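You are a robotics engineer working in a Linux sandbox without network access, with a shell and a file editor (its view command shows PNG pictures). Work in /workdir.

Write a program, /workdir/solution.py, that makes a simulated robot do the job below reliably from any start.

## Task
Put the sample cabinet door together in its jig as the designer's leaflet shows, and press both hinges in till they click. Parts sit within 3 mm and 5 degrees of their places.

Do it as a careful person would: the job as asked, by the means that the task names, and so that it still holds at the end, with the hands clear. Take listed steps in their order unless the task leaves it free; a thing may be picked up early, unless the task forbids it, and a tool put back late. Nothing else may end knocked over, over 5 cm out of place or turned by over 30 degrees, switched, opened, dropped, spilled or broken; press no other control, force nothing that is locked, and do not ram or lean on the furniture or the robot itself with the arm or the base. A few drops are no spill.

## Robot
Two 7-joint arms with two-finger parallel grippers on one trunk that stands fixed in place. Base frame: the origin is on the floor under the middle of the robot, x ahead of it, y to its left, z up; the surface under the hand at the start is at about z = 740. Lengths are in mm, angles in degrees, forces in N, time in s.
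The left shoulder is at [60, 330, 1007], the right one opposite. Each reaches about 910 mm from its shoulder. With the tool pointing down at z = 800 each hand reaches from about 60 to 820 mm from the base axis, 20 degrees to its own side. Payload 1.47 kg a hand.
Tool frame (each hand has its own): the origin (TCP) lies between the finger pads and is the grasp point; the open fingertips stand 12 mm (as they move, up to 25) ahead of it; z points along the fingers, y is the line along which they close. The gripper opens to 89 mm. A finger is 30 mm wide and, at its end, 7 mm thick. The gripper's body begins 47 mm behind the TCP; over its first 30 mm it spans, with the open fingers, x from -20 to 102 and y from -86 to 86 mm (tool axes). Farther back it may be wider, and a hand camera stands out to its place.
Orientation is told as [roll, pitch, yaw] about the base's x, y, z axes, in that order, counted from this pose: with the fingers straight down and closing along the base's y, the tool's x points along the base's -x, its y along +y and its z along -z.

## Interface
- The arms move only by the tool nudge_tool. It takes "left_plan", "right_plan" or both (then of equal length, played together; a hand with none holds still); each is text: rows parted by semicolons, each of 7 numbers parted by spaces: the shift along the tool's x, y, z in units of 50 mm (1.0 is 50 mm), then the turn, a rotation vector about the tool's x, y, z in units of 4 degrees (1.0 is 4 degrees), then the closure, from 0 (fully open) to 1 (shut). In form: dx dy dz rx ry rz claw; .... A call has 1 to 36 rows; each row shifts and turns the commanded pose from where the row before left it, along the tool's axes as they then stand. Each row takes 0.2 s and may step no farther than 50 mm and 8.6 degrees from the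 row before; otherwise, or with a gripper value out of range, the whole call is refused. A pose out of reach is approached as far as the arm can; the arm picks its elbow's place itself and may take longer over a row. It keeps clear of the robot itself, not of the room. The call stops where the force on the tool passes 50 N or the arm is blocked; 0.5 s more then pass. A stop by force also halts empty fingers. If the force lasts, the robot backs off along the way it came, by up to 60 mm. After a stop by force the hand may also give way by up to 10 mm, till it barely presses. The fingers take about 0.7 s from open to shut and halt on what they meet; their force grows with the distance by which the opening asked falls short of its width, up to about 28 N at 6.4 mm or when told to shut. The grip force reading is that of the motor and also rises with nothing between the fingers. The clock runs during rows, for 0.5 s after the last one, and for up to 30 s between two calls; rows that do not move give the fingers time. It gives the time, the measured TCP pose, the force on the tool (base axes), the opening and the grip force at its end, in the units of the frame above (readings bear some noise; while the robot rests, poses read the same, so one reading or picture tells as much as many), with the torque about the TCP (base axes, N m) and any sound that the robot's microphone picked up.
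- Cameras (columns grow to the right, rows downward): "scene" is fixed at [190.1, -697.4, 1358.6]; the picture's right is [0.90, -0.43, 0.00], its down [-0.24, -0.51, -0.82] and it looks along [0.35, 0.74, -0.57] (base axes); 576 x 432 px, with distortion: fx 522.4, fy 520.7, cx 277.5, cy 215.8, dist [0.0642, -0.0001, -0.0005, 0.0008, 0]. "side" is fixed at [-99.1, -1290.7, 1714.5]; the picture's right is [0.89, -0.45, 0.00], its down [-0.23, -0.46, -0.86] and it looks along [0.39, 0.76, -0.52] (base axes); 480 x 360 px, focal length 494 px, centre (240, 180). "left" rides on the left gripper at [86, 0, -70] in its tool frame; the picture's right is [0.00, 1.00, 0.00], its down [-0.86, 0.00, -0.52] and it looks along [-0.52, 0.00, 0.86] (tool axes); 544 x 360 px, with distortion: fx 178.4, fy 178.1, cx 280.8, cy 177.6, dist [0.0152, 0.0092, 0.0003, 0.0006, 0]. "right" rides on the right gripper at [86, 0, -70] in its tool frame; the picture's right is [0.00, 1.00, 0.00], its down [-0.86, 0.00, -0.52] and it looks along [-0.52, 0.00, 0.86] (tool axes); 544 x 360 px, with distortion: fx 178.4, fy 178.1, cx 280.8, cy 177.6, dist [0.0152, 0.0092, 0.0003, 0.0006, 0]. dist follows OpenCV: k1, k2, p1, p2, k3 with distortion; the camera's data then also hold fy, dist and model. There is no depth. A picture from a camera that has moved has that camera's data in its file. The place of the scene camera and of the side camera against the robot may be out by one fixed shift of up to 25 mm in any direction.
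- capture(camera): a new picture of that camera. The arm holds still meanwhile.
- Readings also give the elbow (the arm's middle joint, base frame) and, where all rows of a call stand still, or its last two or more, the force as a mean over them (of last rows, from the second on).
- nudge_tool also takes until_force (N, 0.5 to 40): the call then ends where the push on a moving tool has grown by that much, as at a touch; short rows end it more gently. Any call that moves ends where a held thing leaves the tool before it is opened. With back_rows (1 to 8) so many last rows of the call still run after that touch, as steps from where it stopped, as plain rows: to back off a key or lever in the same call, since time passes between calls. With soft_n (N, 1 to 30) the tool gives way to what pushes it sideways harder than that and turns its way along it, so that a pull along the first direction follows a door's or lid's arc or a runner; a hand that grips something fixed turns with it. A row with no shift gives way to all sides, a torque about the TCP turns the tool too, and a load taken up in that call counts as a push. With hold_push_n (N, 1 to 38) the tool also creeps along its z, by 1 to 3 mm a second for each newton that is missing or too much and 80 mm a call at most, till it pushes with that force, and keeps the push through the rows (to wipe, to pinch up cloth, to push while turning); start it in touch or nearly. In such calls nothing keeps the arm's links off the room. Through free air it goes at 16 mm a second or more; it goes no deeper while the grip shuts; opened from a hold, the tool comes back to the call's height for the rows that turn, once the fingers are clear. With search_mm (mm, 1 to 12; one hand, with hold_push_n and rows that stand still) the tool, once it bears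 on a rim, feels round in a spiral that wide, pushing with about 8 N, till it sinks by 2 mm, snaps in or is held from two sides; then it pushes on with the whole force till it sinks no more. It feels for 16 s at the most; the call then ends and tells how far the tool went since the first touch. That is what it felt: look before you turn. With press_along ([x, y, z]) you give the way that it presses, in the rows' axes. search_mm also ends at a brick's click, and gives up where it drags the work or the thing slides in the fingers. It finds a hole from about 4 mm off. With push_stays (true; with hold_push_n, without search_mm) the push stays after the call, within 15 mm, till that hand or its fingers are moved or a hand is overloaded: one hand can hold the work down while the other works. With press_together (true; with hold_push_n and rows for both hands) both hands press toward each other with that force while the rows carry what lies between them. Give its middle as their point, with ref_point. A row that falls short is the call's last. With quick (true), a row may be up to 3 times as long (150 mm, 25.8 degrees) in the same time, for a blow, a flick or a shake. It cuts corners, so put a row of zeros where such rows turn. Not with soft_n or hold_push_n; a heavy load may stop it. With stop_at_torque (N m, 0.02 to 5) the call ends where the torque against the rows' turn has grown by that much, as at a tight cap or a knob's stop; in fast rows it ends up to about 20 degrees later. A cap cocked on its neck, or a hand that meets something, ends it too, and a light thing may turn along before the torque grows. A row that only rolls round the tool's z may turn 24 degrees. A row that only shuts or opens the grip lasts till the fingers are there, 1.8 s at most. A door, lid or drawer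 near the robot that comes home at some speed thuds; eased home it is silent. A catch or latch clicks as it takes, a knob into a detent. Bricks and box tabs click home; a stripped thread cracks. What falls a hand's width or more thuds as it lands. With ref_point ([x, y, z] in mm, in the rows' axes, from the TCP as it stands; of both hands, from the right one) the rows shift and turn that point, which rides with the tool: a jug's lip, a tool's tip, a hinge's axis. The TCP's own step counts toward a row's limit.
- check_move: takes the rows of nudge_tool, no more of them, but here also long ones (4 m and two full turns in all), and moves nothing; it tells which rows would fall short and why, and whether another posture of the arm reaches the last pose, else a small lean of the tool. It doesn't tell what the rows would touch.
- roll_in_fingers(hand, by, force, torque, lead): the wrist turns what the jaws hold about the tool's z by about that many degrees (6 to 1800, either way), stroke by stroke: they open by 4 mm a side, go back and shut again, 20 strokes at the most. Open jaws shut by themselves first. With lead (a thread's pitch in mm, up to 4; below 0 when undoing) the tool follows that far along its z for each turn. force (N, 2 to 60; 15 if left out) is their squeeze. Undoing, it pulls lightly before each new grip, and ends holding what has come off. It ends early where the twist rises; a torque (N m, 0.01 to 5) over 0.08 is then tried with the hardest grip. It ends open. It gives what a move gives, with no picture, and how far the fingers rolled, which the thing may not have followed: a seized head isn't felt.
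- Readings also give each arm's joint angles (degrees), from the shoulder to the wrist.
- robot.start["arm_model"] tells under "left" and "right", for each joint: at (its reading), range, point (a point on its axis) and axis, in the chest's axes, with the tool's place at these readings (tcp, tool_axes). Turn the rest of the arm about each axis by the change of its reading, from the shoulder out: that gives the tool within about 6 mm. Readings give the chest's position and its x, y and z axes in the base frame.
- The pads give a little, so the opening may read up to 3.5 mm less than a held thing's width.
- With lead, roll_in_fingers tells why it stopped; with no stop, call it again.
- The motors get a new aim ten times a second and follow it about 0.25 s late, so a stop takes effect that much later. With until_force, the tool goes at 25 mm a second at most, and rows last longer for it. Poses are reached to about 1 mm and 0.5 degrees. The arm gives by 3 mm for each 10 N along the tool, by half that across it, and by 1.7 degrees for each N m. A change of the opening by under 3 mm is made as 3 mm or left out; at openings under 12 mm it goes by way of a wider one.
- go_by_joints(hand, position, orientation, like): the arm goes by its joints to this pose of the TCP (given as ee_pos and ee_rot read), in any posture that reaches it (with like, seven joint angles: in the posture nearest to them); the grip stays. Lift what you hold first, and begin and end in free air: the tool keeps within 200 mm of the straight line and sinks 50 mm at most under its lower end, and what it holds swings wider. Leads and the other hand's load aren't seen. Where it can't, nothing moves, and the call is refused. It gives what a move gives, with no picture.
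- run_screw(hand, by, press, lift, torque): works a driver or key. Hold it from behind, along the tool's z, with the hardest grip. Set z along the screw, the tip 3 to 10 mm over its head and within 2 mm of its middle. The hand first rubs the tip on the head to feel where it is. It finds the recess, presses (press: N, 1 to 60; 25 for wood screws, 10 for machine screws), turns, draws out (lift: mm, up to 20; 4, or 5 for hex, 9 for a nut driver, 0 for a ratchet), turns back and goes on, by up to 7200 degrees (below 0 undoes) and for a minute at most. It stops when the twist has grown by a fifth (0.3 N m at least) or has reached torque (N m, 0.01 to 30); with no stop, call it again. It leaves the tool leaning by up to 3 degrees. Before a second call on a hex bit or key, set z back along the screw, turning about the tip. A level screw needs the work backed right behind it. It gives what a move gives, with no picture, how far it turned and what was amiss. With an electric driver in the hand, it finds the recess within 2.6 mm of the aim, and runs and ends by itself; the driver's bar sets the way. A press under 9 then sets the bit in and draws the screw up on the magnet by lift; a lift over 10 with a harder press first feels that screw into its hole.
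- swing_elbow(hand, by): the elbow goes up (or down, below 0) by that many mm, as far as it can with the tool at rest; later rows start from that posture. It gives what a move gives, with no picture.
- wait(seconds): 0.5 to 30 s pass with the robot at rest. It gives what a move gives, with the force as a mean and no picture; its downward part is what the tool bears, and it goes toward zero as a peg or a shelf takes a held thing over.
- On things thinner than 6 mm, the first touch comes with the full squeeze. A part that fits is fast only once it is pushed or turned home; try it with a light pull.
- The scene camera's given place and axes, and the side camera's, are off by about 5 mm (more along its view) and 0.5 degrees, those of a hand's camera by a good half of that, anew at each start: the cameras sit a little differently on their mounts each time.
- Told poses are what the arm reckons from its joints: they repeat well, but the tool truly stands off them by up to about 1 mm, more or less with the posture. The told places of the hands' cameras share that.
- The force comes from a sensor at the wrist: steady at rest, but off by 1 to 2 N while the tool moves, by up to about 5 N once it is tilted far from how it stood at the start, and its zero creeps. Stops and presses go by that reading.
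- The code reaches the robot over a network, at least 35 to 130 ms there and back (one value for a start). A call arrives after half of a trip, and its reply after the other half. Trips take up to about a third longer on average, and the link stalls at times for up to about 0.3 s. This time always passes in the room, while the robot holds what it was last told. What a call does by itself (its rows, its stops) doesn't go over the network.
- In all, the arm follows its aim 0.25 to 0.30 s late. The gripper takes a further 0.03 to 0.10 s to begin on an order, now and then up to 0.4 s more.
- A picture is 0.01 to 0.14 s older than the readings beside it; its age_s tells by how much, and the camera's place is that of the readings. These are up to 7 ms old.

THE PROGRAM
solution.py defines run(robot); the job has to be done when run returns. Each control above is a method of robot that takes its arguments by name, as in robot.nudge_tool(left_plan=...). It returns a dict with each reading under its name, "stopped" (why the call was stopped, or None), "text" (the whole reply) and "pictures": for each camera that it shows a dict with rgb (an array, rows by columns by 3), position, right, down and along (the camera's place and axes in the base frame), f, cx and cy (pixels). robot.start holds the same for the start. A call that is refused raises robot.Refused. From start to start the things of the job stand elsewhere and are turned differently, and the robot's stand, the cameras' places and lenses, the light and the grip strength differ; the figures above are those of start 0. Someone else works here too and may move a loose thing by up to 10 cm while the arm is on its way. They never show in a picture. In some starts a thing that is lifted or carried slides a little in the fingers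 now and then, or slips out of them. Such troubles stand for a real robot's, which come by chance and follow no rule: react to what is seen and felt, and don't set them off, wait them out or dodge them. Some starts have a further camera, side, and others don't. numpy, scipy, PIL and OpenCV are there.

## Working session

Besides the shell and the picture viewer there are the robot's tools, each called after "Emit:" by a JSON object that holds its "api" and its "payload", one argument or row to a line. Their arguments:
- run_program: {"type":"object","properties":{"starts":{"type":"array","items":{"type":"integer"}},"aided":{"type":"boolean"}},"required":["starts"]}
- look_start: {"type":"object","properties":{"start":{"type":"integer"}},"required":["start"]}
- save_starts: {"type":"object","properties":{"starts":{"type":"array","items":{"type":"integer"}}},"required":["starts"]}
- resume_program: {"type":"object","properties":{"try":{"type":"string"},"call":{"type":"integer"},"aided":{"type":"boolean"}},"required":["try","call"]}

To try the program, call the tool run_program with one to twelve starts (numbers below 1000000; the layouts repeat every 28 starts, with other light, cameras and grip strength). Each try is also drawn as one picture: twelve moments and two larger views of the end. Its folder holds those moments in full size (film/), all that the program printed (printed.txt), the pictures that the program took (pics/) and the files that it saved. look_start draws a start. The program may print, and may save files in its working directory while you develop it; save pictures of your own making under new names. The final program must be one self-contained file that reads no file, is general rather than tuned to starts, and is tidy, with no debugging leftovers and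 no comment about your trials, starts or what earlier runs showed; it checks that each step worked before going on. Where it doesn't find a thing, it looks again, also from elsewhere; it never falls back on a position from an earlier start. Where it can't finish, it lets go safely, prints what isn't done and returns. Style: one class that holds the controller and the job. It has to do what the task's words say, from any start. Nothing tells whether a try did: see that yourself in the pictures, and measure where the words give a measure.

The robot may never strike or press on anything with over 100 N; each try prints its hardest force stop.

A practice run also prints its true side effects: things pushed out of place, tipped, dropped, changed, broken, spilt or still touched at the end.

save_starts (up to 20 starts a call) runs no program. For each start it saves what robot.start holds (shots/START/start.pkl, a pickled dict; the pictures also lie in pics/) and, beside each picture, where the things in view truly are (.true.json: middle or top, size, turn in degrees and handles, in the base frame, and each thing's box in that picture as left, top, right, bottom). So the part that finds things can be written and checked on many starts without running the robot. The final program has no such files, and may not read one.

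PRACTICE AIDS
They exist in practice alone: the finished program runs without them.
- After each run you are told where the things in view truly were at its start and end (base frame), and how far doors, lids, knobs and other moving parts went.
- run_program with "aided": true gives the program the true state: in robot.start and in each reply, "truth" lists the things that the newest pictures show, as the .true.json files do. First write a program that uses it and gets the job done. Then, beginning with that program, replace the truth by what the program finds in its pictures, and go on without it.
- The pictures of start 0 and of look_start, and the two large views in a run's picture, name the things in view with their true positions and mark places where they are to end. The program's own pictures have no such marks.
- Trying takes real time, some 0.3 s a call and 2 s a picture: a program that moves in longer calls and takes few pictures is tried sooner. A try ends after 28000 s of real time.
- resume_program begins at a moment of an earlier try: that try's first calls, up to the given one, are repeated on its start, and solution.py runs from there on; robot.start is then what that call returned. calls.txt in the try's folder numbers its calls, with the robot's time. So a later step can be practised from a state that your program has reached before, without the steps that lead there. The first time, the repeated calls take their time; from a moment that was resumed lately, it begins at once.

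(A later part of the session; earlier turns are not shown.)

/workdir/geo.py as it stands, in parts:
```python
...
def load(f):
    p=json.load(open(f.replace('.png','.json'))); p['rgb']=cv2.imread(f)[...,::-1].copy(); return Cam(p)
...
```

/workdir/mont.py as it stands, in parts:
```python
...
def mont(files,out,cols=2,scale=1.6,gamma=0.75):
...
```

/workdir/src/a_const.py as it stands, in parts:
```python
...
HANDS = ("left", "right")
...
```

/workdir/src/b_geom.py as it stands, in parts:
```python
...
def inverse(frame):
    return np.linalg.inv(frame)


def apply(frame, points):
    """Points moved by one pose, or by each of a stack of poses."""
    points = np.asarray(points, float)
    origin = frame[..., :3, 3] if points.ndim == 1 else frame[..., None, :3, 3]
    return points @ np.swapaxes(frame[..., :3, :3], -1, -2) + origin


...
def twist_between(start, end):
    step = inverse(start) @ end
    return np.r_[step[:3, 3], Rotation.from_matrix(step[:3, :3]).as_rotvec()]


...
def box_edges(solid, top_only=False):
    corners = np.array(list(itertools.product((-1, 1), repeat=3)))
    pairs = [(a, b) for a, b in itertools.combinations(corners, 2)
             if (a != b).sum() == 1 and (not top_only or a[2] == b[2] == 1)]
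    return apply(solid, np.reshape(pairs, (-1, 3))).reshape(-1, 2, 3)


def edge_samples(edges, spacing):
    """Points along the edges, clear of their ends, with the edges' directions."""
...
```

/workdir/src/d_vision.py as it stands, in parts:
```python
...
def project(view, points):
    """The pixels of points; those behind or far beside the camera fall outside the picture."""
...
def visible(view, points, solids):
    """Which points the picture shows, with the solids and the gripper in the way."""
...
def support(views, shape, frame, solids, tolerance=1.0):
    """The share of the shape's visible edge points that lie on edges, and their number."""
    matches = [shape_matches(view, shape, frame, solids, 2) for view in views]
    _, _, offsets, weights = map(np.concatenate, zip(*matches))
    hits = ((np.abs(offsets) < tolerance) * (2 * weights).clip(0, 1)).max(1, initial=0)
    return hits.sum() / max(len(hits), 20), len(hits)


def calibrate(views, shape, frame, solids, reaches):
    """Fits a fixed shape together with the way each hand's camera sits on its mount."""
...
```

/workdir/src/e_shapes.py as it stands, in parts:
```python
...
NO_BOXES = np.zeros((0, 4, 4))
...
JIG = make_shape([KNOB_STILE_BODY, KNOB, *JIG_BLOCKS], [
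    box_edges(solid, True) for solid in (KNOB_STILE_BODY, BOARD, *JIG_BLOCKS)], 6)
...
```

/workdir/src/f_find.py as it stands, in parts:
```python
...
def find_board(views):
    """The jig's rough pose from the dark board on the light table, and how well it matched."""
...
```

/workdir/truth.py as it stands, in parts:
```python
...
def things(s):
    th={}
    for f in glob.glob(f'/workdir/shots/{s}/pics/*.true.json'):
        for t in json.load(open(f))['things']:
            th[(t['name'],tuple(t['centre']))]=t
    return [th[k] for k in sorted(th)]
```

```bash
cd /workdir && cat src/d_vision.py src/e_shapes.py src/f_find.py
```

```text
# --------------------------------------------------------------------------------------- seeing

CAMERA_MOUNT = pose((86, 0, -70), np.transpose([(0, 1, 0), (-0.855, 0, -0.5186), (-0.5186, 0, 0.855)]))


def make_view(picture, hand, gripper):
    """A hand camera's picture, with the boxes of the gripper that stands in it."""
    left, _, right = np.linalg.svd(np.transpose([picture[k] for k in ("right", "down", "along")]))
    image = np.asarray(picture["rgb"], np.float32)
    camera = pose(picture["position"], left @ right)
    return SimpleNamespace(
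        hand=hand, image=image * np.float32(200 / np.percentile(image.max(2), 97)),
        told=camera, camera=camera, gripper=gripper,
        focal=np.array([picture["f"], picture.get("fy", picture["f"])]),
        centre=np.array([picture["cx"], picture["cy"]]),
        distortion=np.array(picture.get("dist", np.zeros(5)), float))


def project(view, points):
    """The pixels of points; those behind or far beside the camera fall outside the picture."""
    local = (points - view.camera[:3, 3]) @ view.camera[:3, :3]
    depth = local[..., 2].clip(1e-3)
    x, y = (local[..., 0] / depth).clip(-3, 3), (local[..., 1] / depth).clip(-3, 3)
    k1, k2, p1, p2, k3 = view.distortion
    square = x * x + y * y
    radial = 1 + square * (k1 + square * (k2 + square * k3))
    return view.centre + view.focal * np.stack([
        x * radial + 2 * p1 * x * y + p2 * (square + 2 * x * x),
        y * radial + 2 * p2 * x * y + p1 * (square + 2 * y * y)], -1)


def undistort(view, pixels):
    """Pixels as points on the plane one unit ahead of the camera."""
    matrix = np.array([(view.focal[0], 0, view.centre[0]), (0, view.focal[1], view.centre[1]), Z])
    pixels = np.asarray(pixels, float).reshape(-1, 1, 2)
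    return cv2.undistortPoints(pixels, matrix, view.distortion).reshape(-1, 2)


def rays(view, pixels):
    flat = undistort(view, pixels)
    return unit(np.c_[flat, np.ones(len(flat))] @ view.camera[:3, :3].T)


def colours(view, pixels):
    grid = np.asarray(pixels, np.float32).reshape(len(pixels), -1, 2)
    values = cv2.remap(view.image, grid, None, cv2.INTER_CUBIC, borderMode=cv2.BORDER_REPLICATE)
    return values.reshape(pixels.shape[:-1] + (3,))


def visible(view, points, solids):
    """Which points the picture shows, with the solids and the gripper in the way."""
    pixels = project(view, points)
    seen = ((pixels > 3) & (pixels < np.array(view.image.shape[1::-1]) - 4)).all(1)
    eye = view.camera[:3, 3]
    seen[seen] = ~hidden(eye, points[seen], view.gripper, grow=1.0)
    seen[seen] = ~hidden(eye, points[seen], solids, grow=-0.25)
    return seen


def edge_matches(view, points, tangents, reach):
    """Searches the picture across each model edge, up to reach pixels either way.

    Gives the pixels that each point moves across its edge per mm along the base's axes, and the
    offsets and weights of the three strongest edges found there.
    """
    pixels = project(view, points[:, None] + np.r_[np.zeros((1, 3)), np.eye(3) * 0.1])
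    slopes = (pixels[:, 1:] - pixels[:, :1]) / 0.1
    along = unit(np.einsum("ni,nij->nj", tangents, slopes))
    across = along[:, ::-1] * (1, -1)
    steps = np.arange(-reach - 1.5, reach + 1.51, 0.5)
    strips = colours(view, pixels[:, 0, None, None] + steps[:, None] * across[:, None, None]
                     + np.array([-1.5, 0, 1.5])[:, None, None] * along[:, None, None])
    profile = strips.mean(1)
    rise = (profile[:, 4:] + profile[:, 3:-1] - profile[:, 1:-3] - profile[:, :-4]) / 3
    slant = np.linalg.norm(strips[:, 2, 2:-2] - strips[:, 0, 2:-2], axis=-1) / 3
    strength = np.linalg.norm(rise, axis=-1)
    before, middle, after = strength[:, :-2], strength[:, 1:-1], strength[:, 2:]
    peaks = np.where((middle > before) & (middle >= after), middle - 1.5 * slant[:, 1:-1], 0)
    offsets = steps[3:-3] + 0.25 * (before - after) / np.minimum(before - 2 * middle + after, -1e-6)
    best = np.argsort(-peaks, axis=1)[:, :3]
    peaks = (np.take_along_axis(peaks, best, 1) - 2).clip(0)
    offsets = np.where(peaks > 0, np.take_along_axis(offsets, best, 1), 99)
    return np.einsum("nij,nj->ni", slopes, across), offsets, peaks / (peaks + 10)


def twist_slopes(frame, points, slopes):
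    """How the edge offsets change with a twist of the frame that carries the points."""
    moment = np.cross(points - frame[:3, 3], slopes)
    return np.c_[slopes @ frame[:3, :3], moment @ frame[:3, :3]]


def robust_step(design, offsets, weights, spread, prior_step, prior_sigma):
    """The change that lays most model edges on picture edges, narrowing in from the spread."""
    step = np.zeros(design.shape[1])
    for sigma in spread * np.array([1, 1, 0.7, 0.5, 0.5]):
        misses = offsets - (design @ step)[:, None]
        belief = weights * np.exp(-0.5 * (misses / sigma) ** 2)
        belief *= weights / (belief.sum(1, keepdims=True) + 0.1) / (1 + sigma ** 2)
        information = design.T @ (design * belief.sum(1)[:, None]) + np.diag(prior_sigma ** -2.0)
        pull = design.T @ (belief * misses).sum(1) + (prior_step - step) / prior_sigma ** 2
        step += np.linalg.solve(information, pull)
    return step


def shape_matches(view, shape, frame, solids, reach):
    """The shape's edge points that the view shows, and their matches in it."""
    points, tangents = shape.outline(apply(inverse(frame), view.camera[:3, 3]))
    points, tangents = apply(frame, points), tangents @ frame[:3, :3].T
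    seen = visible(view, points, np.concatenate([solids, frame @ shape.screens]))
    if seen.sum() < 3:
        return np.zeros((0, 3)), np.zeros((0, 3)), np.zeros((0, 3)), np.zeros((0, 3))
    return (points[seen], *edge_matches(view, points[seen], tangents[seen], reach))


def fit_pose(views, shape, frame, solids, slack=(20, 20), reaches=(8, 4, 2, 2)):
    """Lays the shape on the pictures' edges. Slack is how far (mm, degrees) it may be off."""
    start = frame
    sigma = np.r_[np.broadcast_to(slack[0], 3), np.radians(np.broadcast_to(slack[1], 3))]
    for reach in reaches:
        matches = [shape_matches(view, shape, frame, solids, reach) for view in views]
        points, slopes, offsets, weights = map(np.concatenate, zip(*matches))
        frame = twisted(frame, robust_step(twist_slopes(frame, points, slopes), offsets, weights,
                                           reach / 2, twist_between(frame, start), sigma))
    return frame


def support(views, shape, frame, solids, tolerance=1.0):
    """The share of the shape's visible edge points that lie on edges, and their number."""
    matches = [shape_matches(view, shape, frame, solids, 2) for view in views]
    _, _, offsets, weights = map(np.concatenate, zip(*matches))
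    hits = ((np.abs(offsets) < tolerance) * (2 * weights).clip(0, 1)).max(1, initial=0)
    return hits.sum() / max(len(hits), 20), len(hits)


def calibrate(views, shape, frame, solids, reaches):
    """Fits a fixed shape together with the way each hand's camera sits on its mount."""
    corrections = {hand: np.eye(4) for hand in HANDS}
    start = frame
    sigma = np.r_[[20, 20, 5], np.radians([0.1, 0.1, 3]), np.tile([3] * 3 + [0.006] * 3, 2)]
    for reach in reaches:
        rows = []
        for view in views:
            view.camera = view.told @ corrections[view.hand]
            points, slopes, offsets, weights = shape_matches(view, shape, frame, solids, reach)
            mount = -twist_slopes(view.camera, points, slopes)
            rows.append((np.hstack([twist_slopes(frame, points, slopes)]
                                   + [mount * (hand == view.hand) for hand in HANDS]),
                         offsets, weights))
        back = [twist_between(frame, start)] + [
            twist_between(corrections[hand], np.eye(4)) for hand in HANDS]
        step = robust_step(*map(np.concatenate, zip(*rows)), reach / 2, np.concatenate(back), sigma)
        frame = twisted(frame, step[:6])
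        for hand, twist in zip(HANDS, step[6:].reshape(2, 6)):
            corrections[hand] = twisted(corrections[hand], twist)
    for view in views:
        view.camera = view.told @ corrections[view.hand]
    return frame, corrections


def plan_view(view, frame, x_range, y_range, step):
    """The picture laid on the frame's xy plane, rows along x, and where it covers that plane."""
    x, y = np.meshgrid(np.arange(*x_range, step), np.arange(*y_range, step), indexing="ij")
    points = apply(frame, np.stack([x, y, np.zeros(x.shape)], -1).reshape(-1, 3))
    image = colours(view, project(view, points).reshape(x.shape + (2,)))
    return image, visible(view, points, NO_BOXES).reshape(x.shape)


# ------------------------------------------------------------------------------------- the kit

NO_BOXES = np.zeros((0, 4, 4))
TABLE_HEIGHT, BOARD_THICKNESS = 740.0, 9.0
BOARD = box((-170, 190), 390, (-BOARD_THICKNESS, 0))
STILE_HEIGHT = 45.0
RACK_PLACES = -130.0 + 54 * np.arange(6)
RACK_MIDDLE = 310.0


def make_shape(solids, edges, spacing):
    """A part: its boxes, the points on them for clearance tests, and the edges to fit."""
    solids = np.array(solids)
    samples = edge_samples(np.concatenate(edges), spacing)
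    return SimpleNamespace(solids=solids, screens=solids, outline=lambda eye: samples)


JIG_BLOCKS = np.array(
    [box(np.multiply(side, (11.5, 42)), np.multiply(end, (70, 110)), (0, 24))
     for side in (-1, 1) for end in (-1, 1)]
    + [box(30, np.multiply(end, (200.5, 211)), (0, 14)) for end in (-1, 1)]
    + [shift(x, -270) @ box(17, 27, (0, 20)) for x in (-105, -15, 85)]
    + [shift(x, -350) @ box(15, 15, (0, 8)) for x in (-100, -35)])
RACKS = np.array([shift(x, RACK_MIDDLE) @ box(12, 40, (0, 14)) for x in RACK_PLACES])
KNOB = box((-41, -11), (135, 165), (7, 37))
KNOB_STILE_BODY = box(11, 200, (0, STILE_HEIGHT))
KNOB_STILE = make_shape([KNOB_STILE_BODY], [
    box_edges(KNOB_STILE_BODY, True), box_edges(box(4.5, 191.5, (0, STILE_HEIGHT)), True)], 5)
JIG = make_shape([KNOB_STILE_BODY, KNOB, *JIG_BLOCKS], [
    box_edges(solid, True) for solid in (KNOB_STILE_BODY, BOARD, *JIG_BLOCKS)], 6)
ROOM = np.array([
    BOARD, box((-247, 450), 500, (-700, -BOARD_THICKNESS)), box(1500, (505, 700), 1500),
    box((455, 700), 1500, 1500), box((-135, 700), (-1200, -508), (-700, 170)),
    box((-40, 700), (-1200, -570), (170, 300))])
TRUNK = np.array([box((-200, 175), 460, (600, 742)), box((-120, -10), 50, (742, 1800))])


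# ------------------------------------------------------------------------------- finding things

def find_board(views):
    """The jig's rough pose from the dark board on the light table, and how well it matched."""
    step, x_range, y_range = 4.0, (100, 1100), (-700, 700)
    total = count = 0
    for view in views:
        image, seen = plan_view(view, shift(z=TABLE_HEIGHT + BOARD_THICKNESS), x_range, y_range, step)
        image = image.clip(1)
        warmth = np.log(image[..., 0] / image[..., 2])
        total = total + seen * (image[..., 0] / 200 + 1.5 * warmth.clip(-0.2, 0.6))
        count = count + seen
    plan = (total / np.maximum(count, 1)).astype(np.float32)
    plan[count == 0] = np.median(plan[count > 0])
    grid = np.stack(np.meshgrid(np.arange(-70, 71), np.arange(-120, 121), 0, indexing="ij"), -1)
    best = (-np.inf, None)
    for yaw in range(-20, 21, 2):
        local = apply(turn(Z, -yaw), grid.reshape(-1, 3) * step) - BOARD[:3, 3]
        beyond = (np.abs(local[:, :2]) - box_parts(BOARD)[2][:2]).max(1).reshape(grid.shape[:2])
        pattern = (np.sign(beyond) * (np.abs(beyond) < 30)).astype(np.float32)
        pattern -= (pattern != 0) * pattern.sum() / np.count_nonzero(pattern)
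        _, score, _, (column, row) = cv2.minMaxLoc(cv2.matchTemplate(plan, pattern, cv2.TM_CCORR))
        found = shift(x_range[0] + (row + 70) * step, y_range[0] + (column + 120) * step,
                      TABLE_HEIGHT + BOARD_THICKNESS) @ turn(Z, yaw)
        best = max(best, (score / np.count_nonzero(pattern), found), key=lambda pair: pair[0])
    return best[1], best[0]
```

```bash
cd /workdir && cat src/m_control.py dev/log.py dev/survey0.py build.sh truth.py mont.py
```

```text
# ------------------------------------------------------------------------------------ the robot

class DoorAssembler:
    """Moves the arms, keeps track of the parts and builds the door."""

    def __init__(self, robot):
        self.robot = robot
        self.reading = robot.start
        self.arms = {hand: arm_model(robot.start["arm_model"][hand], robot.start["chest position"],
                                     hand == "left") for hand in HANDS}
        self.closure = dict.fromkeys(HANDS, 0.0)
        self.held = dict.fromkeys(HANDS)
        self.corrections = {hand: np.eye(4) for hand in HANDS}
        self.random = np.random.default_rng(0)
        self.jig = None
        self.leaflet = None
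        self.parts = []

    # ---- readings and plain moves

    def tool(self, hand):
        angles = Rotation.from_euler("xyz", self.reading[f"{hand}_ee_rot"], degrees=True)
        return pose(self.reading[f"{hand}_ee_pos"], angles.as_matrix() @ TOOL_DOWN)

    def joints(self, hand):
        return np.array(self.reading[f"{hand}_joint angles"], float)

    def opening(self, hand):
        return self.reading[f"{hand}_opening"]

    def force(self, hand):
        return np.array(self.reading[f"{hand}_wrist_force"], float)

    def nudge(self, hand, rows, **options):
        """Plays rows of shift (mm) and turn (degrees) in tool axes; tells if the call stopped."""
        plan = ";".join(" ".join(f"{value:.5f}" for value in (*row[:3] / 50, *row[3:] / 4,
                                                              self.closure[hand]))
                        for row in np.array(rows, float))
        self.reading = self.robot.nudge_tool(**{f"{hand}_plan": plan}, **options)
        return bool(self.reading["stopped"])

    def slide(self, hand, target, step=20.0, **options):
        """Goes straight to the target in rows of at most step mm; tells if the call stopped."""
        start = self.tool(hand)
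        twist = twist_between(start, target)
        count = int(min(36, 1 + max(np.linalg.norm(twist[:3]) / step,
                                    np.degrees(np.linalg.norm(twist[3:])) / 4)))
        rows = [np.r_[Rotation.from_rotvec(twist[3:] * row / count).inv().apply(twist[:3]),
                      np.degrees(twist[3:])] / count for row in range(count)]
        return self.nudge(hand, rows, **options)

    def settle(self, hand, target, within=0.3):
        for _ in range(3):
            distance, angle = apart(self.tool(hand), target)
            if distance < within and angle < within / 2:
                break
            self.slide(hand, target)

    def set_opening(self, hand, opening):
        self.closure[hand] = float(np.clip(1 - opening / FULL_OPENING, 0, 1))
        self.nudge(hand, np.zeros((1, 6)))

    # ---- keeping clear

    def fixtures(self):
        return self.jig @ np.concatenate([JIG.solids, RACKS])

    def part_solids(self, without=None):
        return np.concatenate([NO_BOXES] + [part.pose @ part.shape.solids for part in self.parts
                                            if part is not without and part.hand is None])

    def obstacles(self, without=None):
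        return np.concatenate([self.jig @ ROOM, TRUNK, self.fixtures(), self.leaflet,
                               self.part_solids(without)])

    def hand_solids(self, hand):
        """The gripper and what it holds, in the tool's frame."""
        solids, part = gripper_boxes(self.opening(hand)), self.held[hand]
        return solids if part is None else np.concatenate([solids, part.grip @ part.shape.solids])

    def arm_clearance(self, hand, joints, obstacles):
        """For each posture, how near the links come to the obstacles and to the other arm."""
        other = other_hand(hand)
        balls, radii = link_balls(self.arms[hand], joints)[:, 3:], LINK_BALLS[3:, 4]
        others = link_balls(self.arms[other], self.joints(other)[None])[0]
        solids = np.concatenate([obstacles, self.tool(other) @ self.hand_solids(other)])
        gaps = np.linalg.norm(balls[:, :, None] - others, axis=-1) - LINK_BALLS[:, 4] - 10
        return (np.minimum(box_distance(balls, solids, 100), gaps.min(2)) - radii).min(1)

    def path_clearance(self, hand, joints, obstacles):
        """The same for the whole arm with its gripper and load."""
        arm, other = self.arms[hand], other_hand(hand)
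        skin = apply(tool_poses(arm, joints), box_skin(self.hand_solids(hand), 20))
        solids = np.concatenate([obstacles, self.tool(other) @ self.hand_solids(other)])
        others = link_balls(self.arms[other], self.joints(other)[None])
        balls = np.concatenate([link_balls(arm, joints)[:, :15], others.repeat(len(joints), 0)], 1)
        gaps = (np.linalg.norm(skin[:, ::7, None] - balls[:, None], axis=-1)
                - np.r_[LINK_BALLS[:15, 4], LINK_BALLS[:, 4]] - 10)
        return np.min([box_distance(skin, solids, 40).min(1), gaps.min((1, 2)),
                       self.arm_clearance(hand, joints, obstacles)], axis=0)

    def postures(self, hand, targets, obstacles, travel=0.0):
        """For each tool pose the best clear posture and its cost, infinite where there is none."""
        arm, targets = self.arms[hand], np.asarray(targets)
        best, costs = np.zeros((len(targets), 7)), np.full(len(targets), np.inf)
        near = np.flatnonzero(within_reach(arm, targets))
        if len(near):
            seeds = posture_seeds(arm, targets[near])
            seeds = np.concatenate([seeds, np.tile(self.joints(hand), (len(near), 1, 1))], 1)
            joints, arrived = solve_joints(arm, targets[near].repeat(seeds.shape[1], 0),
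                                           seeds.reshape(-1, 7))
            room = self.arm_clearance(hand, joints, obstacles)
            cost = (posture_cost(arm, joints) + ((35 - room).clip(0) / 15) ** 2
                    + travel * np.abs(joints - self.joints(hand)).max(1) / 100)
            cost = np.where(arrived & (room > 12), cost, np.inf).reshape(len(near), -1)
            best[near] = joints.reshape(len(near), -1, 7)[np.arange(len(near)), cost.argmin(1)]
            costs[near] = cost.min(1)
        return best, costs

    def route(self, hand, goal):
        """Postures that lead to the goal on clear, straight joint moves, or None."""
        arm, start, obstacles = self.arms[hand], self.joints(hand), self.obstacles()
        ends = np.array([start, goal])
        at_ends = self.path_clearance(hand, ends, obstacles)

        def clear(first, second):
            path = np.linspace(first, second, 3 + int(np.abs(second - first).max() / 3))
            away = np.abs(path[:, None] - ends).max(2)
            wanted = np.minimum(22, (at_ends - 1.5 + 0.5 * (away - 2).clip(0)).min(1))
            return (self.path_clearance(hand, path, obstacles) > wanted).all()

        if clear(start, goal):
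            return [goal]
        tools = tool_poses(arm, ends)
        for height, back in ((60, 0), (130, 40), (220, 100)):
            raised, arrived = solve_joints(arm, shift(-back, 0, height) @ tools, ends)
            if not (arrived.all() and clear(start, raised[0]) and clear(raised[1], goal)):
                continue
            if clear(*raised):
                return [*raised, goal]
            for _ in range(25):
                between = np.clip(raised.mean(0) + self.random.normal(0, (15, 20, 10, 20, 40, 30, 20)),
                                  arm.range[:, 0] + 10, arm.range[:, 1] - 10)
                if clear(raised[0], between) and clear(between, raised[1]):
                    return [raised[0], between, raised[1], goal]
        return None

    def swing(self, hand, goal, splits=3):
        """One straight joint move, halved while it is long or the robot refuses it."""
        start = self.joints(hand)
        if np.abs(goal - start)[:6].max() < 50 or not splits:
            target = tool_poses(self.arms[hand], goal[None])[0]
            angles = Rotation.from_matrix(target[:3, :3] @ TOOL_DOWN).as_euler("xyz", degrees=True)
            try:
                self.reading = self.robot.go_by_joints(
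                    hand=hand, position=target[:3, 3].tolist(), orientation=angles.tolist(),
                    like=goal.tolist())
                return not self.reading["stopped"]
            except self.robot.Refused:
                if not splits:
                    return False
        return self.swing(hand, (start + goal) / 2, splits - 1) and self.swing(hand, goal, splits - 1)

    def travel(self, hand, goal):
        """Takes the arm to a posture through free air; tells if it arrived."""
        route = self.route(hand, goal)
        return route is not None and all(self.swing(hand, posture) for posture in route)

    def reach_any(self, hand, targets, penalties=0.0):
        """Goes to the most convenient of the tool poses and gives its index, or None."""
        obstacles = self.obstacles()
        joints, costs = self.postures(hand, targets, obstacles, travel=1.0)
        costs = np.where(self.path_clearance(hand, joints, obstacles) > 12, costs + penalties, np.inf)
        for index in np.argsort(costs)[:4]:
            if np.isfinite(costs[index]) and self.travel(hand, joints[index]):
                return index
        return None

    def park(self, hand):
        sign = self.arms[hand].sign
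        self.reach_any(hand, [shift(x, -y * sign, 1080) @ turn(Z, -yaw * sign) @ pose(rotation=TOOL_DOWN)
                              for x, y in ((300, 300), (330, 260)) for yaw in range(45, 320, 45)])

    # ---- looking

    def view_of(self, hand, picture):
        view = make_view(picture, hand, self.tool(hand) @ gripper_boxes(self.opening(hand))[:-2])
        view.camera = view.told @ self.corrections[hand]
        view.tool = self.tool(hand)
        return view

    def snap(self, hand):
        return self.view_of(hand, self.robot.capture(camera=hand)["pictures"][hand])

    def look_at(self, hand, point, distance, yaws, leans=(0, 15, 30)):
        """A picture of the point with the tool at one of the yaws, leaning out as need be."""
        outward = unit(np.cross(Z, point - self.arms[hand].points[0]))
        sight = apply(CAMERA_MOUNT, unit((0, -0.3, 1)) * distance)
        choices = list(itertools.product(yaws, leans))
        targets = [pose(point) @ turn(outward, -lean) @ turn(Z, yaw) @ pose(rotation=TOOL_DOWN)
                   @ pose(-sight) for yaw, lean in choices]
        if self.reach_any(hand, targets, np.array([lean / 10 for _, lean in choices])) is None:
            return None
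        return self.snap(hand)


import pickle, time as _time
class Tap:
    """dev: logs every call"""
    def __init__(s, robot):
        s.r=robot; s.start=robot.start; s.Refused=robot.Refused; s.n=0; s.f=open('trace.txt','w'); s.t0=_time.time()
    def __getattr__(s,name):
        def call(**kw):
            try: r=getattr(s.r,name)(**kw)
            except s.Refused as x:
                print(f'-- refused {name} {x}',file=s.f,flush=True); raise
            s.n+=1
            h=kw.get('hand') or kw.get('camera') or ('left' if 'left_plan' in kw else 'right')
            o={k:v for k,v in kw.items() if not k.endswith('_plan') and k not in('hand','camera','position','orientation','like')}
            if name=='capture': print(f'#{s.n} capture {h}',file=s.f,flush=True)
            else:
                extra=[l for l in r['text'].split('\n') if not l.startswith(('t:','left_','right_','chest','left joints','right joints','stops so far'))]
                print(f"#{s.n} t{r['t']:.0f}/{_time.time()-s.t0:.0f} {name[:5]} {h} {o or ''} p{r[h+'_ee_pos']} F{r[h+'_wrist_force']} o{r[h+'_opening']}",
                      *( [np.round(r[h+'_joint angles']).astype(int), 'dq %.0f'%np.abs(np.array(kw['like'])-r[h+'_joint angles']).max()] if 'like' in kw else []),*[e[:230] for e in extra],file=s.f,flush=True)
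            return r
        return call
def slim(v):
    d=dict(vars(v)); d['image']=np.clip(v.image,0,255).round().astype(np.uint8); return d
np.set_printoptions(suppress=True,precision=2,linewidth=170,legacy='1.25')
def run(robot):
    A=DoorAssembler(Tap(robot))
    V=[A.view_of(h,robot.start['pictures'][h]) for h in HANDS]
    J,_=find_board(V)
    fits=[fit_pose(V,JIG,J@shift(0,dy),NO_BOXES,((20,20,5),(.2,.2,3)),(4,3,2)) for dy in (0,-40,-20,20,40)]
    A.jig=max(fits,key=lambda T:support(V,JIG,T,NO_BOXES)[0])
    A.leaflet=np.array([A.jig@shift(235,0,-9)@turn(Y,28)@box((0,20),240,(0,320)),A.jig@box((-240,240),(-450,400),(0,100))])
    for x,y,yaw,d in [(0,60,0,260),(0,130,90,220),(0,300,180,260),(0,100,180,220),(0,100,270,220)]:
        V.append(A.look_at('left',apply(A.jig,(x,y,20)),d,[yaw,yaw+20 if yaw<180 else yaw-20]))
    A.park('left')
    for x,y,yaw,d in [(60,-150,0,280),(0,-230,-90,260),(-110,-290,180,250),(110,-290,180,250),(110,-60,180,250),(-110,-60,180,250),(0,-150,90,260)]:
        V.append(A.look_at('right',apply(A.jig,(x,y,20)),d,[yaw,yaw-20 if yaw<=0 else yaw+20]))
    print([v is not None for v in V])
    pickle.dump([slim(v) for v in V if v],open('views.pkl','wb'))
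#!/bin/bash
# usage: build.sh [devtail.py ...]
cd /workdir; cat src/*.py > solution.py
for f in "$@"; do cat $f >> solution.py; done
python3 -m py_compile solution.py && wc -l solution.py
import json,glob
def things(s):
    th={}
    for f in glob.glob(f'/workdir/shots/{s}/pics/*.true.json'):
        for t in json.load(open(f))['things']:
            th[(t['name'],tuple(t['centre']))]=t
    return [th[k] for k in sorted(th)]
import cv2,numpy as np,sys
def mont(files,out,cols=2,scale=1.6,gamma=0.75):
    ims=[]
    for f in files:
        im=cv2.imread(f) if isinstance(f,str) else f
        im=cv2.resize(im,None,fx=scale,fy=scale,interpolation=cv2.INTER_CUBIC)
        im=(255*(im/255.)**gamma).astype(np.uint8)
        if isinstance(f,str): cv2.putText(im,f.split('/')[-1][:-4],(5,18),0,0.6,(0,255,255),2)
        ims.append(im)
    H=max(i.shape[0] for i in ims); W=max(i.shape[1] for i in ims)
    rows=(len(ims)+cols-1)//cols
    M=np.zeros((rows*H,cols*W,3),np.uint8)
    for i,im in enumerate(ims): M[i//cols*H:i//cols*H+im.shape[0],i%cols*W:i%cols*W+im.shape[1]]=im
    cv2.imwrite(out,M)
if __name__=='__main__':
    mont(sys.argv[3:],'/workdir/v/a.png',int(sys.argv[1]),float(sys.argv[2]))
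```

```bash
cd /workdir && cat runs/007_start2/trace.txt | cut -c1-220 | head -60; ls runs/007_start2 runs/007_start2/pics; python3 mont.py 3 1.1 runs/007_start2/pics/*left.png runs/007_start2/pics/*right.png
```

```text
#1 t3/2 go_by left  p[529.9, 154.8, 1047.2] F[-0.5, 0.1, 0.0] o88.9 [  21    4    0   99   -2   77 -148] dq 2
#2 t4/3 go_by left  p[631.5, 35.9, 948.4] F[0.1, 0.0, -0.1] o88.9 [  26   36    2   69   -1   75 -132] dq 2
#3 capture left
#4 t6/5 go_by left  p[612.2, 130.2, 910.4] F[0.2, 0.5, 0.4] o88.9 [ 20  25   0  93   0  62 -70] dq 1
#5 capture left
#6 t9/7 go_by left  p[594.4, 274.3, 948.7] F[0.0, 0.0, -0.1] o88.9 [  8  14  -2 103   1  63 -14] dq 2
#7 capture left
#8 t11/9 go_by left  p[585.0, 79.8, 910.0] F[-0.1, 0.1, 0.0] o88.9 [25 24  1 95  0 61  6] dq 1
#9 capture left
#10 t14/11 go_by left  p[602.7, 39.1, 910.3] F[0.0, -0.3, -0.4] o88.9 [34 31 -8 84  5 66 95] dq 0
#11 capture left
#12 t16/12 go_by left  p[602.5, 38.8, 971.4] F[0.3, -0.1, -0.6] o88.9 [34 30 -8 76  4 74 96] dq 0
#13 t17/13 go_by left  p[450.2, 223.5, 1111.3] F[0.3, -0.1, 0.3] o88.9 [ 23  -6   3 100 -16  96 100] dq 5
#14 t19/14 go_by left  p[329.5, 259.9, 1140.2] F[-0.1, 0.1, 0.1] o88.9 [ -2 -37  10 120   6  96  52] dq 0
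#15 t20/15 go_by left  p[329.8, 259.7, 1079.7] F[-0.1, -0.2, -0.3] o88.9 [ -2 -40  11 132   7  88  52] dq 0
#16 t22/17 go_by right  p[686.7, -187.4, 968.6] F[0.1, 0.2, 0.0] o88.9 [  12   36    2   66   -1   78 -147] dq 1
#17 capture right
#18 t25/19 go_by right  p[611.7, -282.3, 948.4] F[0.0, 0.2, 0.3] o88.9 [  6  17  -1  99   0  64 -85] dq 1
#19 capture right
#20 t27/21 go_by right  p[479.8, -328.9, 937.7] F[0.3, 0.1, -0.1] o88.9 [ -2  -8   2 131   0  57 -20] dq 1
#21 capture right
#22 t30/23 go_by right  p[599.6, -325.8, 956.8] F[0.2, 0.2, 0.0] o88.9 [ -1  14   2 102   0  65 -10] dq 1
#23 t31/23 go_by right  p[697.3, -322.5, 938.6] F[0.5, 0.3, -0.1] o88.9 [ 0 35  0 73  0 72  1] dq 0
#24 capture right
#25 t32/25 go_by right  p[699.9, -100.3, 939.8] F[0.3, -0.2, 0.6] o88.9 [20 48  0 51  0 81  0] dq 1
#26 capture right
#27 t34/26 go_by right  p[604.1, -79.1, 955.5] F[0.0, 0.2, -0.1] o88.9 [25 26 -1 85  0 69 15] dq 1
#28 t36/27 go_by right  p[479.5, -90.8, 938.6] F[0.1, 0.1, 0.1] o88.9 [ 29   4   1 117   0  59  30] dq 1
#29 capture right
#30 t38/29 go_by right  p[605.0, -162.2, 948.4] F[0.2, -0.1, 0.0] o88.9 [18 20  0 94  0 66 87] dq 1
#31 capture right
runs/007_start2:
calls.txt
film
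film.png
pics
printed.txt
solution.py
trace.txt
views.pkl

runs/007_start2/pics:
000_left.json
000_left.png
000_right.json
000_right.png
000_scene.json
000_scene.png
000_side.json
000_side.png
003_left.json
003_left.png
006_left.json
006_left.png
008_left.json
008_left.png
010_left.json
010_left.png
013_left.json
013_left.png
020_right.json
020_right.png
023_right.json
023_right.png
025_right.json
025_right.png
029_right.json
029_right.png
031_right.json
031_right.png
035_right.json
035_right.png
037_right.json
037_right.png
```

View /workdir/v/a.png

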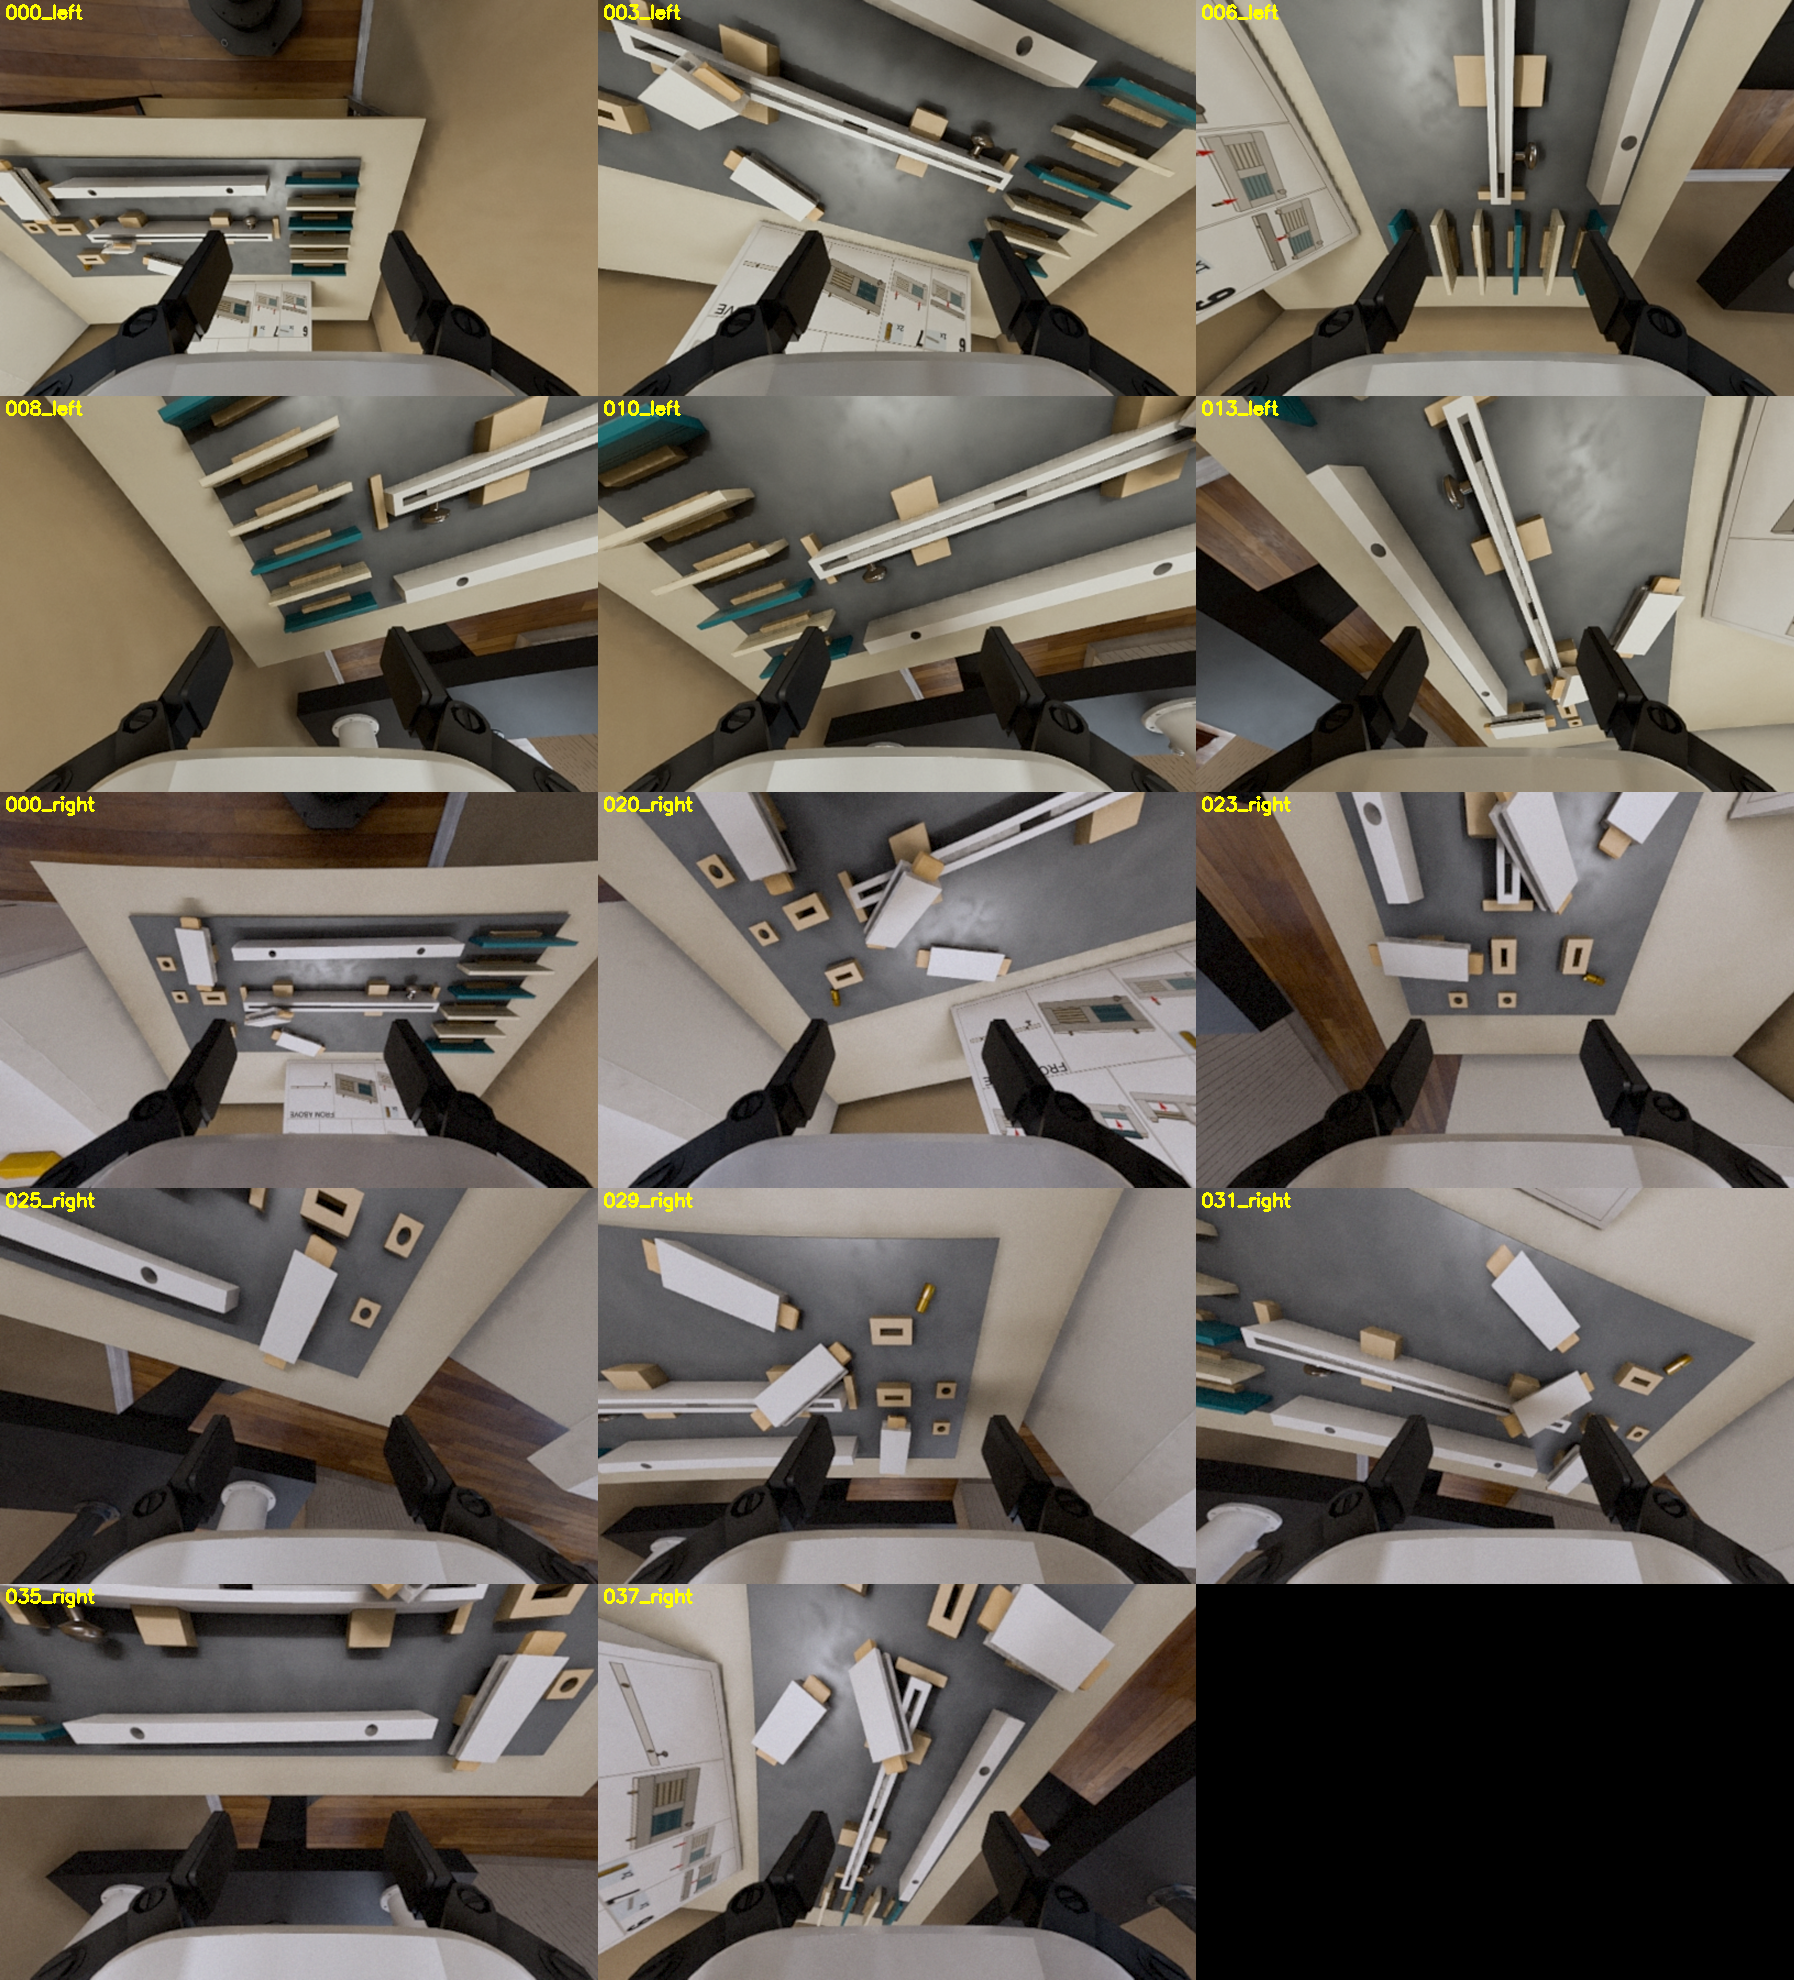

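```bash
cd /workdir && cat > dv.py <<'EOF'
# dev helpers: exec'd after src
import glob,pickle,json,time
for f in sorted(glob.glob('/workdir/src/*.py')): exec(compile(open(f).read(),f,'exec'))
from truth import things
from mont import mont
np.set_printoptions(suppress=True,precision=2,linewidth=170,legacy='1.25')
def loadviews(p):
    V=[]
    for d in pickle.load(open(p,'rb')):
        v=SimpleNamespace(**d); v.image=v.image.astype(np.float32); V.append(v)
    return V
def canvas(v,s=2):
    im=cv2.resize(np.clip(v.image[...,::-1]*1.15,0,255).astype(np.uint8),None,fx=s,fy=s,interpolation=cv2.INTER_CUBIC)
    return im
def dots(im,v,pts,s=2,col=(0,0,255),r=0):
    for p in project(v,pts):
        q=(p+.5)*s-.5
        if 0<=q[0]<im.shape[1]-1 and 0<=q[1]<im.shape[0]-1:
            if r: cv2.circle(im,(int(round(q[0])),int(round(q[1]))),r,col,-1)
            else: im[int(round(q[1])),int(round(q[0]))]=col
def drawshape(im,v,shape,T,s=2,col=(0,0,255),solids=NO_BOXES,r=1):
    p,_=shape.outline(apply(inverse(T),v.camera[:3,3])); p=apply(T,p)
    dots(im,v,p[visible(v,p,np.concatenate([solids,T@shape.screens]))],s,col,r)
def drawboxes(im,v,boxes,s=2,col=(0,0,255),sp=1.5):
    p,_=edge_samples(np.concatenate([box_edges(b) for b in boxes]),sp)
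    dots(im,v,p[visible(v,p,np.array(boxes))],s,col)
def crop(im,v,pt,half,s):
    c=((project(v,np.array([pt],float))[0]+.5)*s).astype(int)
    pad=cv2.copyMakeBorder(im,2000,2000,2000,2000,0)
    c=np.clip(c,-1500,3000)
    return pad[c[1]+2000-half:c[1]+2000+half,c[0]+2000-half:c[0]+2000+half]
def tile(ims,out='/workdir/v/a.png',cols=3): mont(ims,out,cols,1,1)
EOF
cat > t1.py <<'EOF'
exec(open('dv.py').read())
for s in (2,22):
    V=loadviews(f'runs/007_start{s}/views.pkl')
    K=[t for t in things(s) if t['name']=='knob stile'][0]['centre']
    J0,_=find_board(V[:2]); print('K',K,J0[:3,3])
    t=time.time()
    J,C=calibrate(V,JIG,J0,NO_BOXES,(8,6,4,3,2,2))
    print(time.time()-t,J[:3,3],np.degrees(twist_between(np.eye(4),J)[3:]))
    for h in HANDS: tw=twist_between(np.eye(4),C[h]); print(h,tw[:3],np.degrees(tw[3:]))
    print([round(support([v],JIG,J,NO_BOXES)[0],2) for v in V])
    if s==22:
        ims=[]
        for i in (3,4,8,9):
            im=canvas(V[i],1.7); drawshape(im,V[i],JIG,J,1.7); ims.append(im)
        tile(ims,cols=2)
EOF
python3 t1.py
```

```text
K [600.0, -30.0, 771.0] [612. -28. 749.]
0.20540189743041992 [615.58 -30.32 747.44] [ 0.07 -0.15 -0.15]
left [2.08 0.5  0.85] [ 0.01  0.02 -0.08]
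right [-0.5   1.67 -0.28] [-0.21  0.03  0.06]
[0.71, 0.67, 0.7, 0.8, 0.79, 0.54, 0.59, 0.58, 0.59, 0.56, 0.6, 0.58, 0.64, 0.67]
K [500.0, -30.0, 771.0] [508. -32. 749.]
0.20876669883728027 [514.11 -30.99 747.09] [-0.18  0.12 -0.16]
left [1.25 0.32 5.16] [-0.13  0.04  0.44]
right [ 2.34  3.51 -2.04] [-0.29 -0.33 -0.23]
[0.72, 0.67, 0.7, 0.8, 0.73, 0.6, 0.72, 0.61, 0.67, 0.7, 0.64, 0.6, 0.72, 0.75]
```

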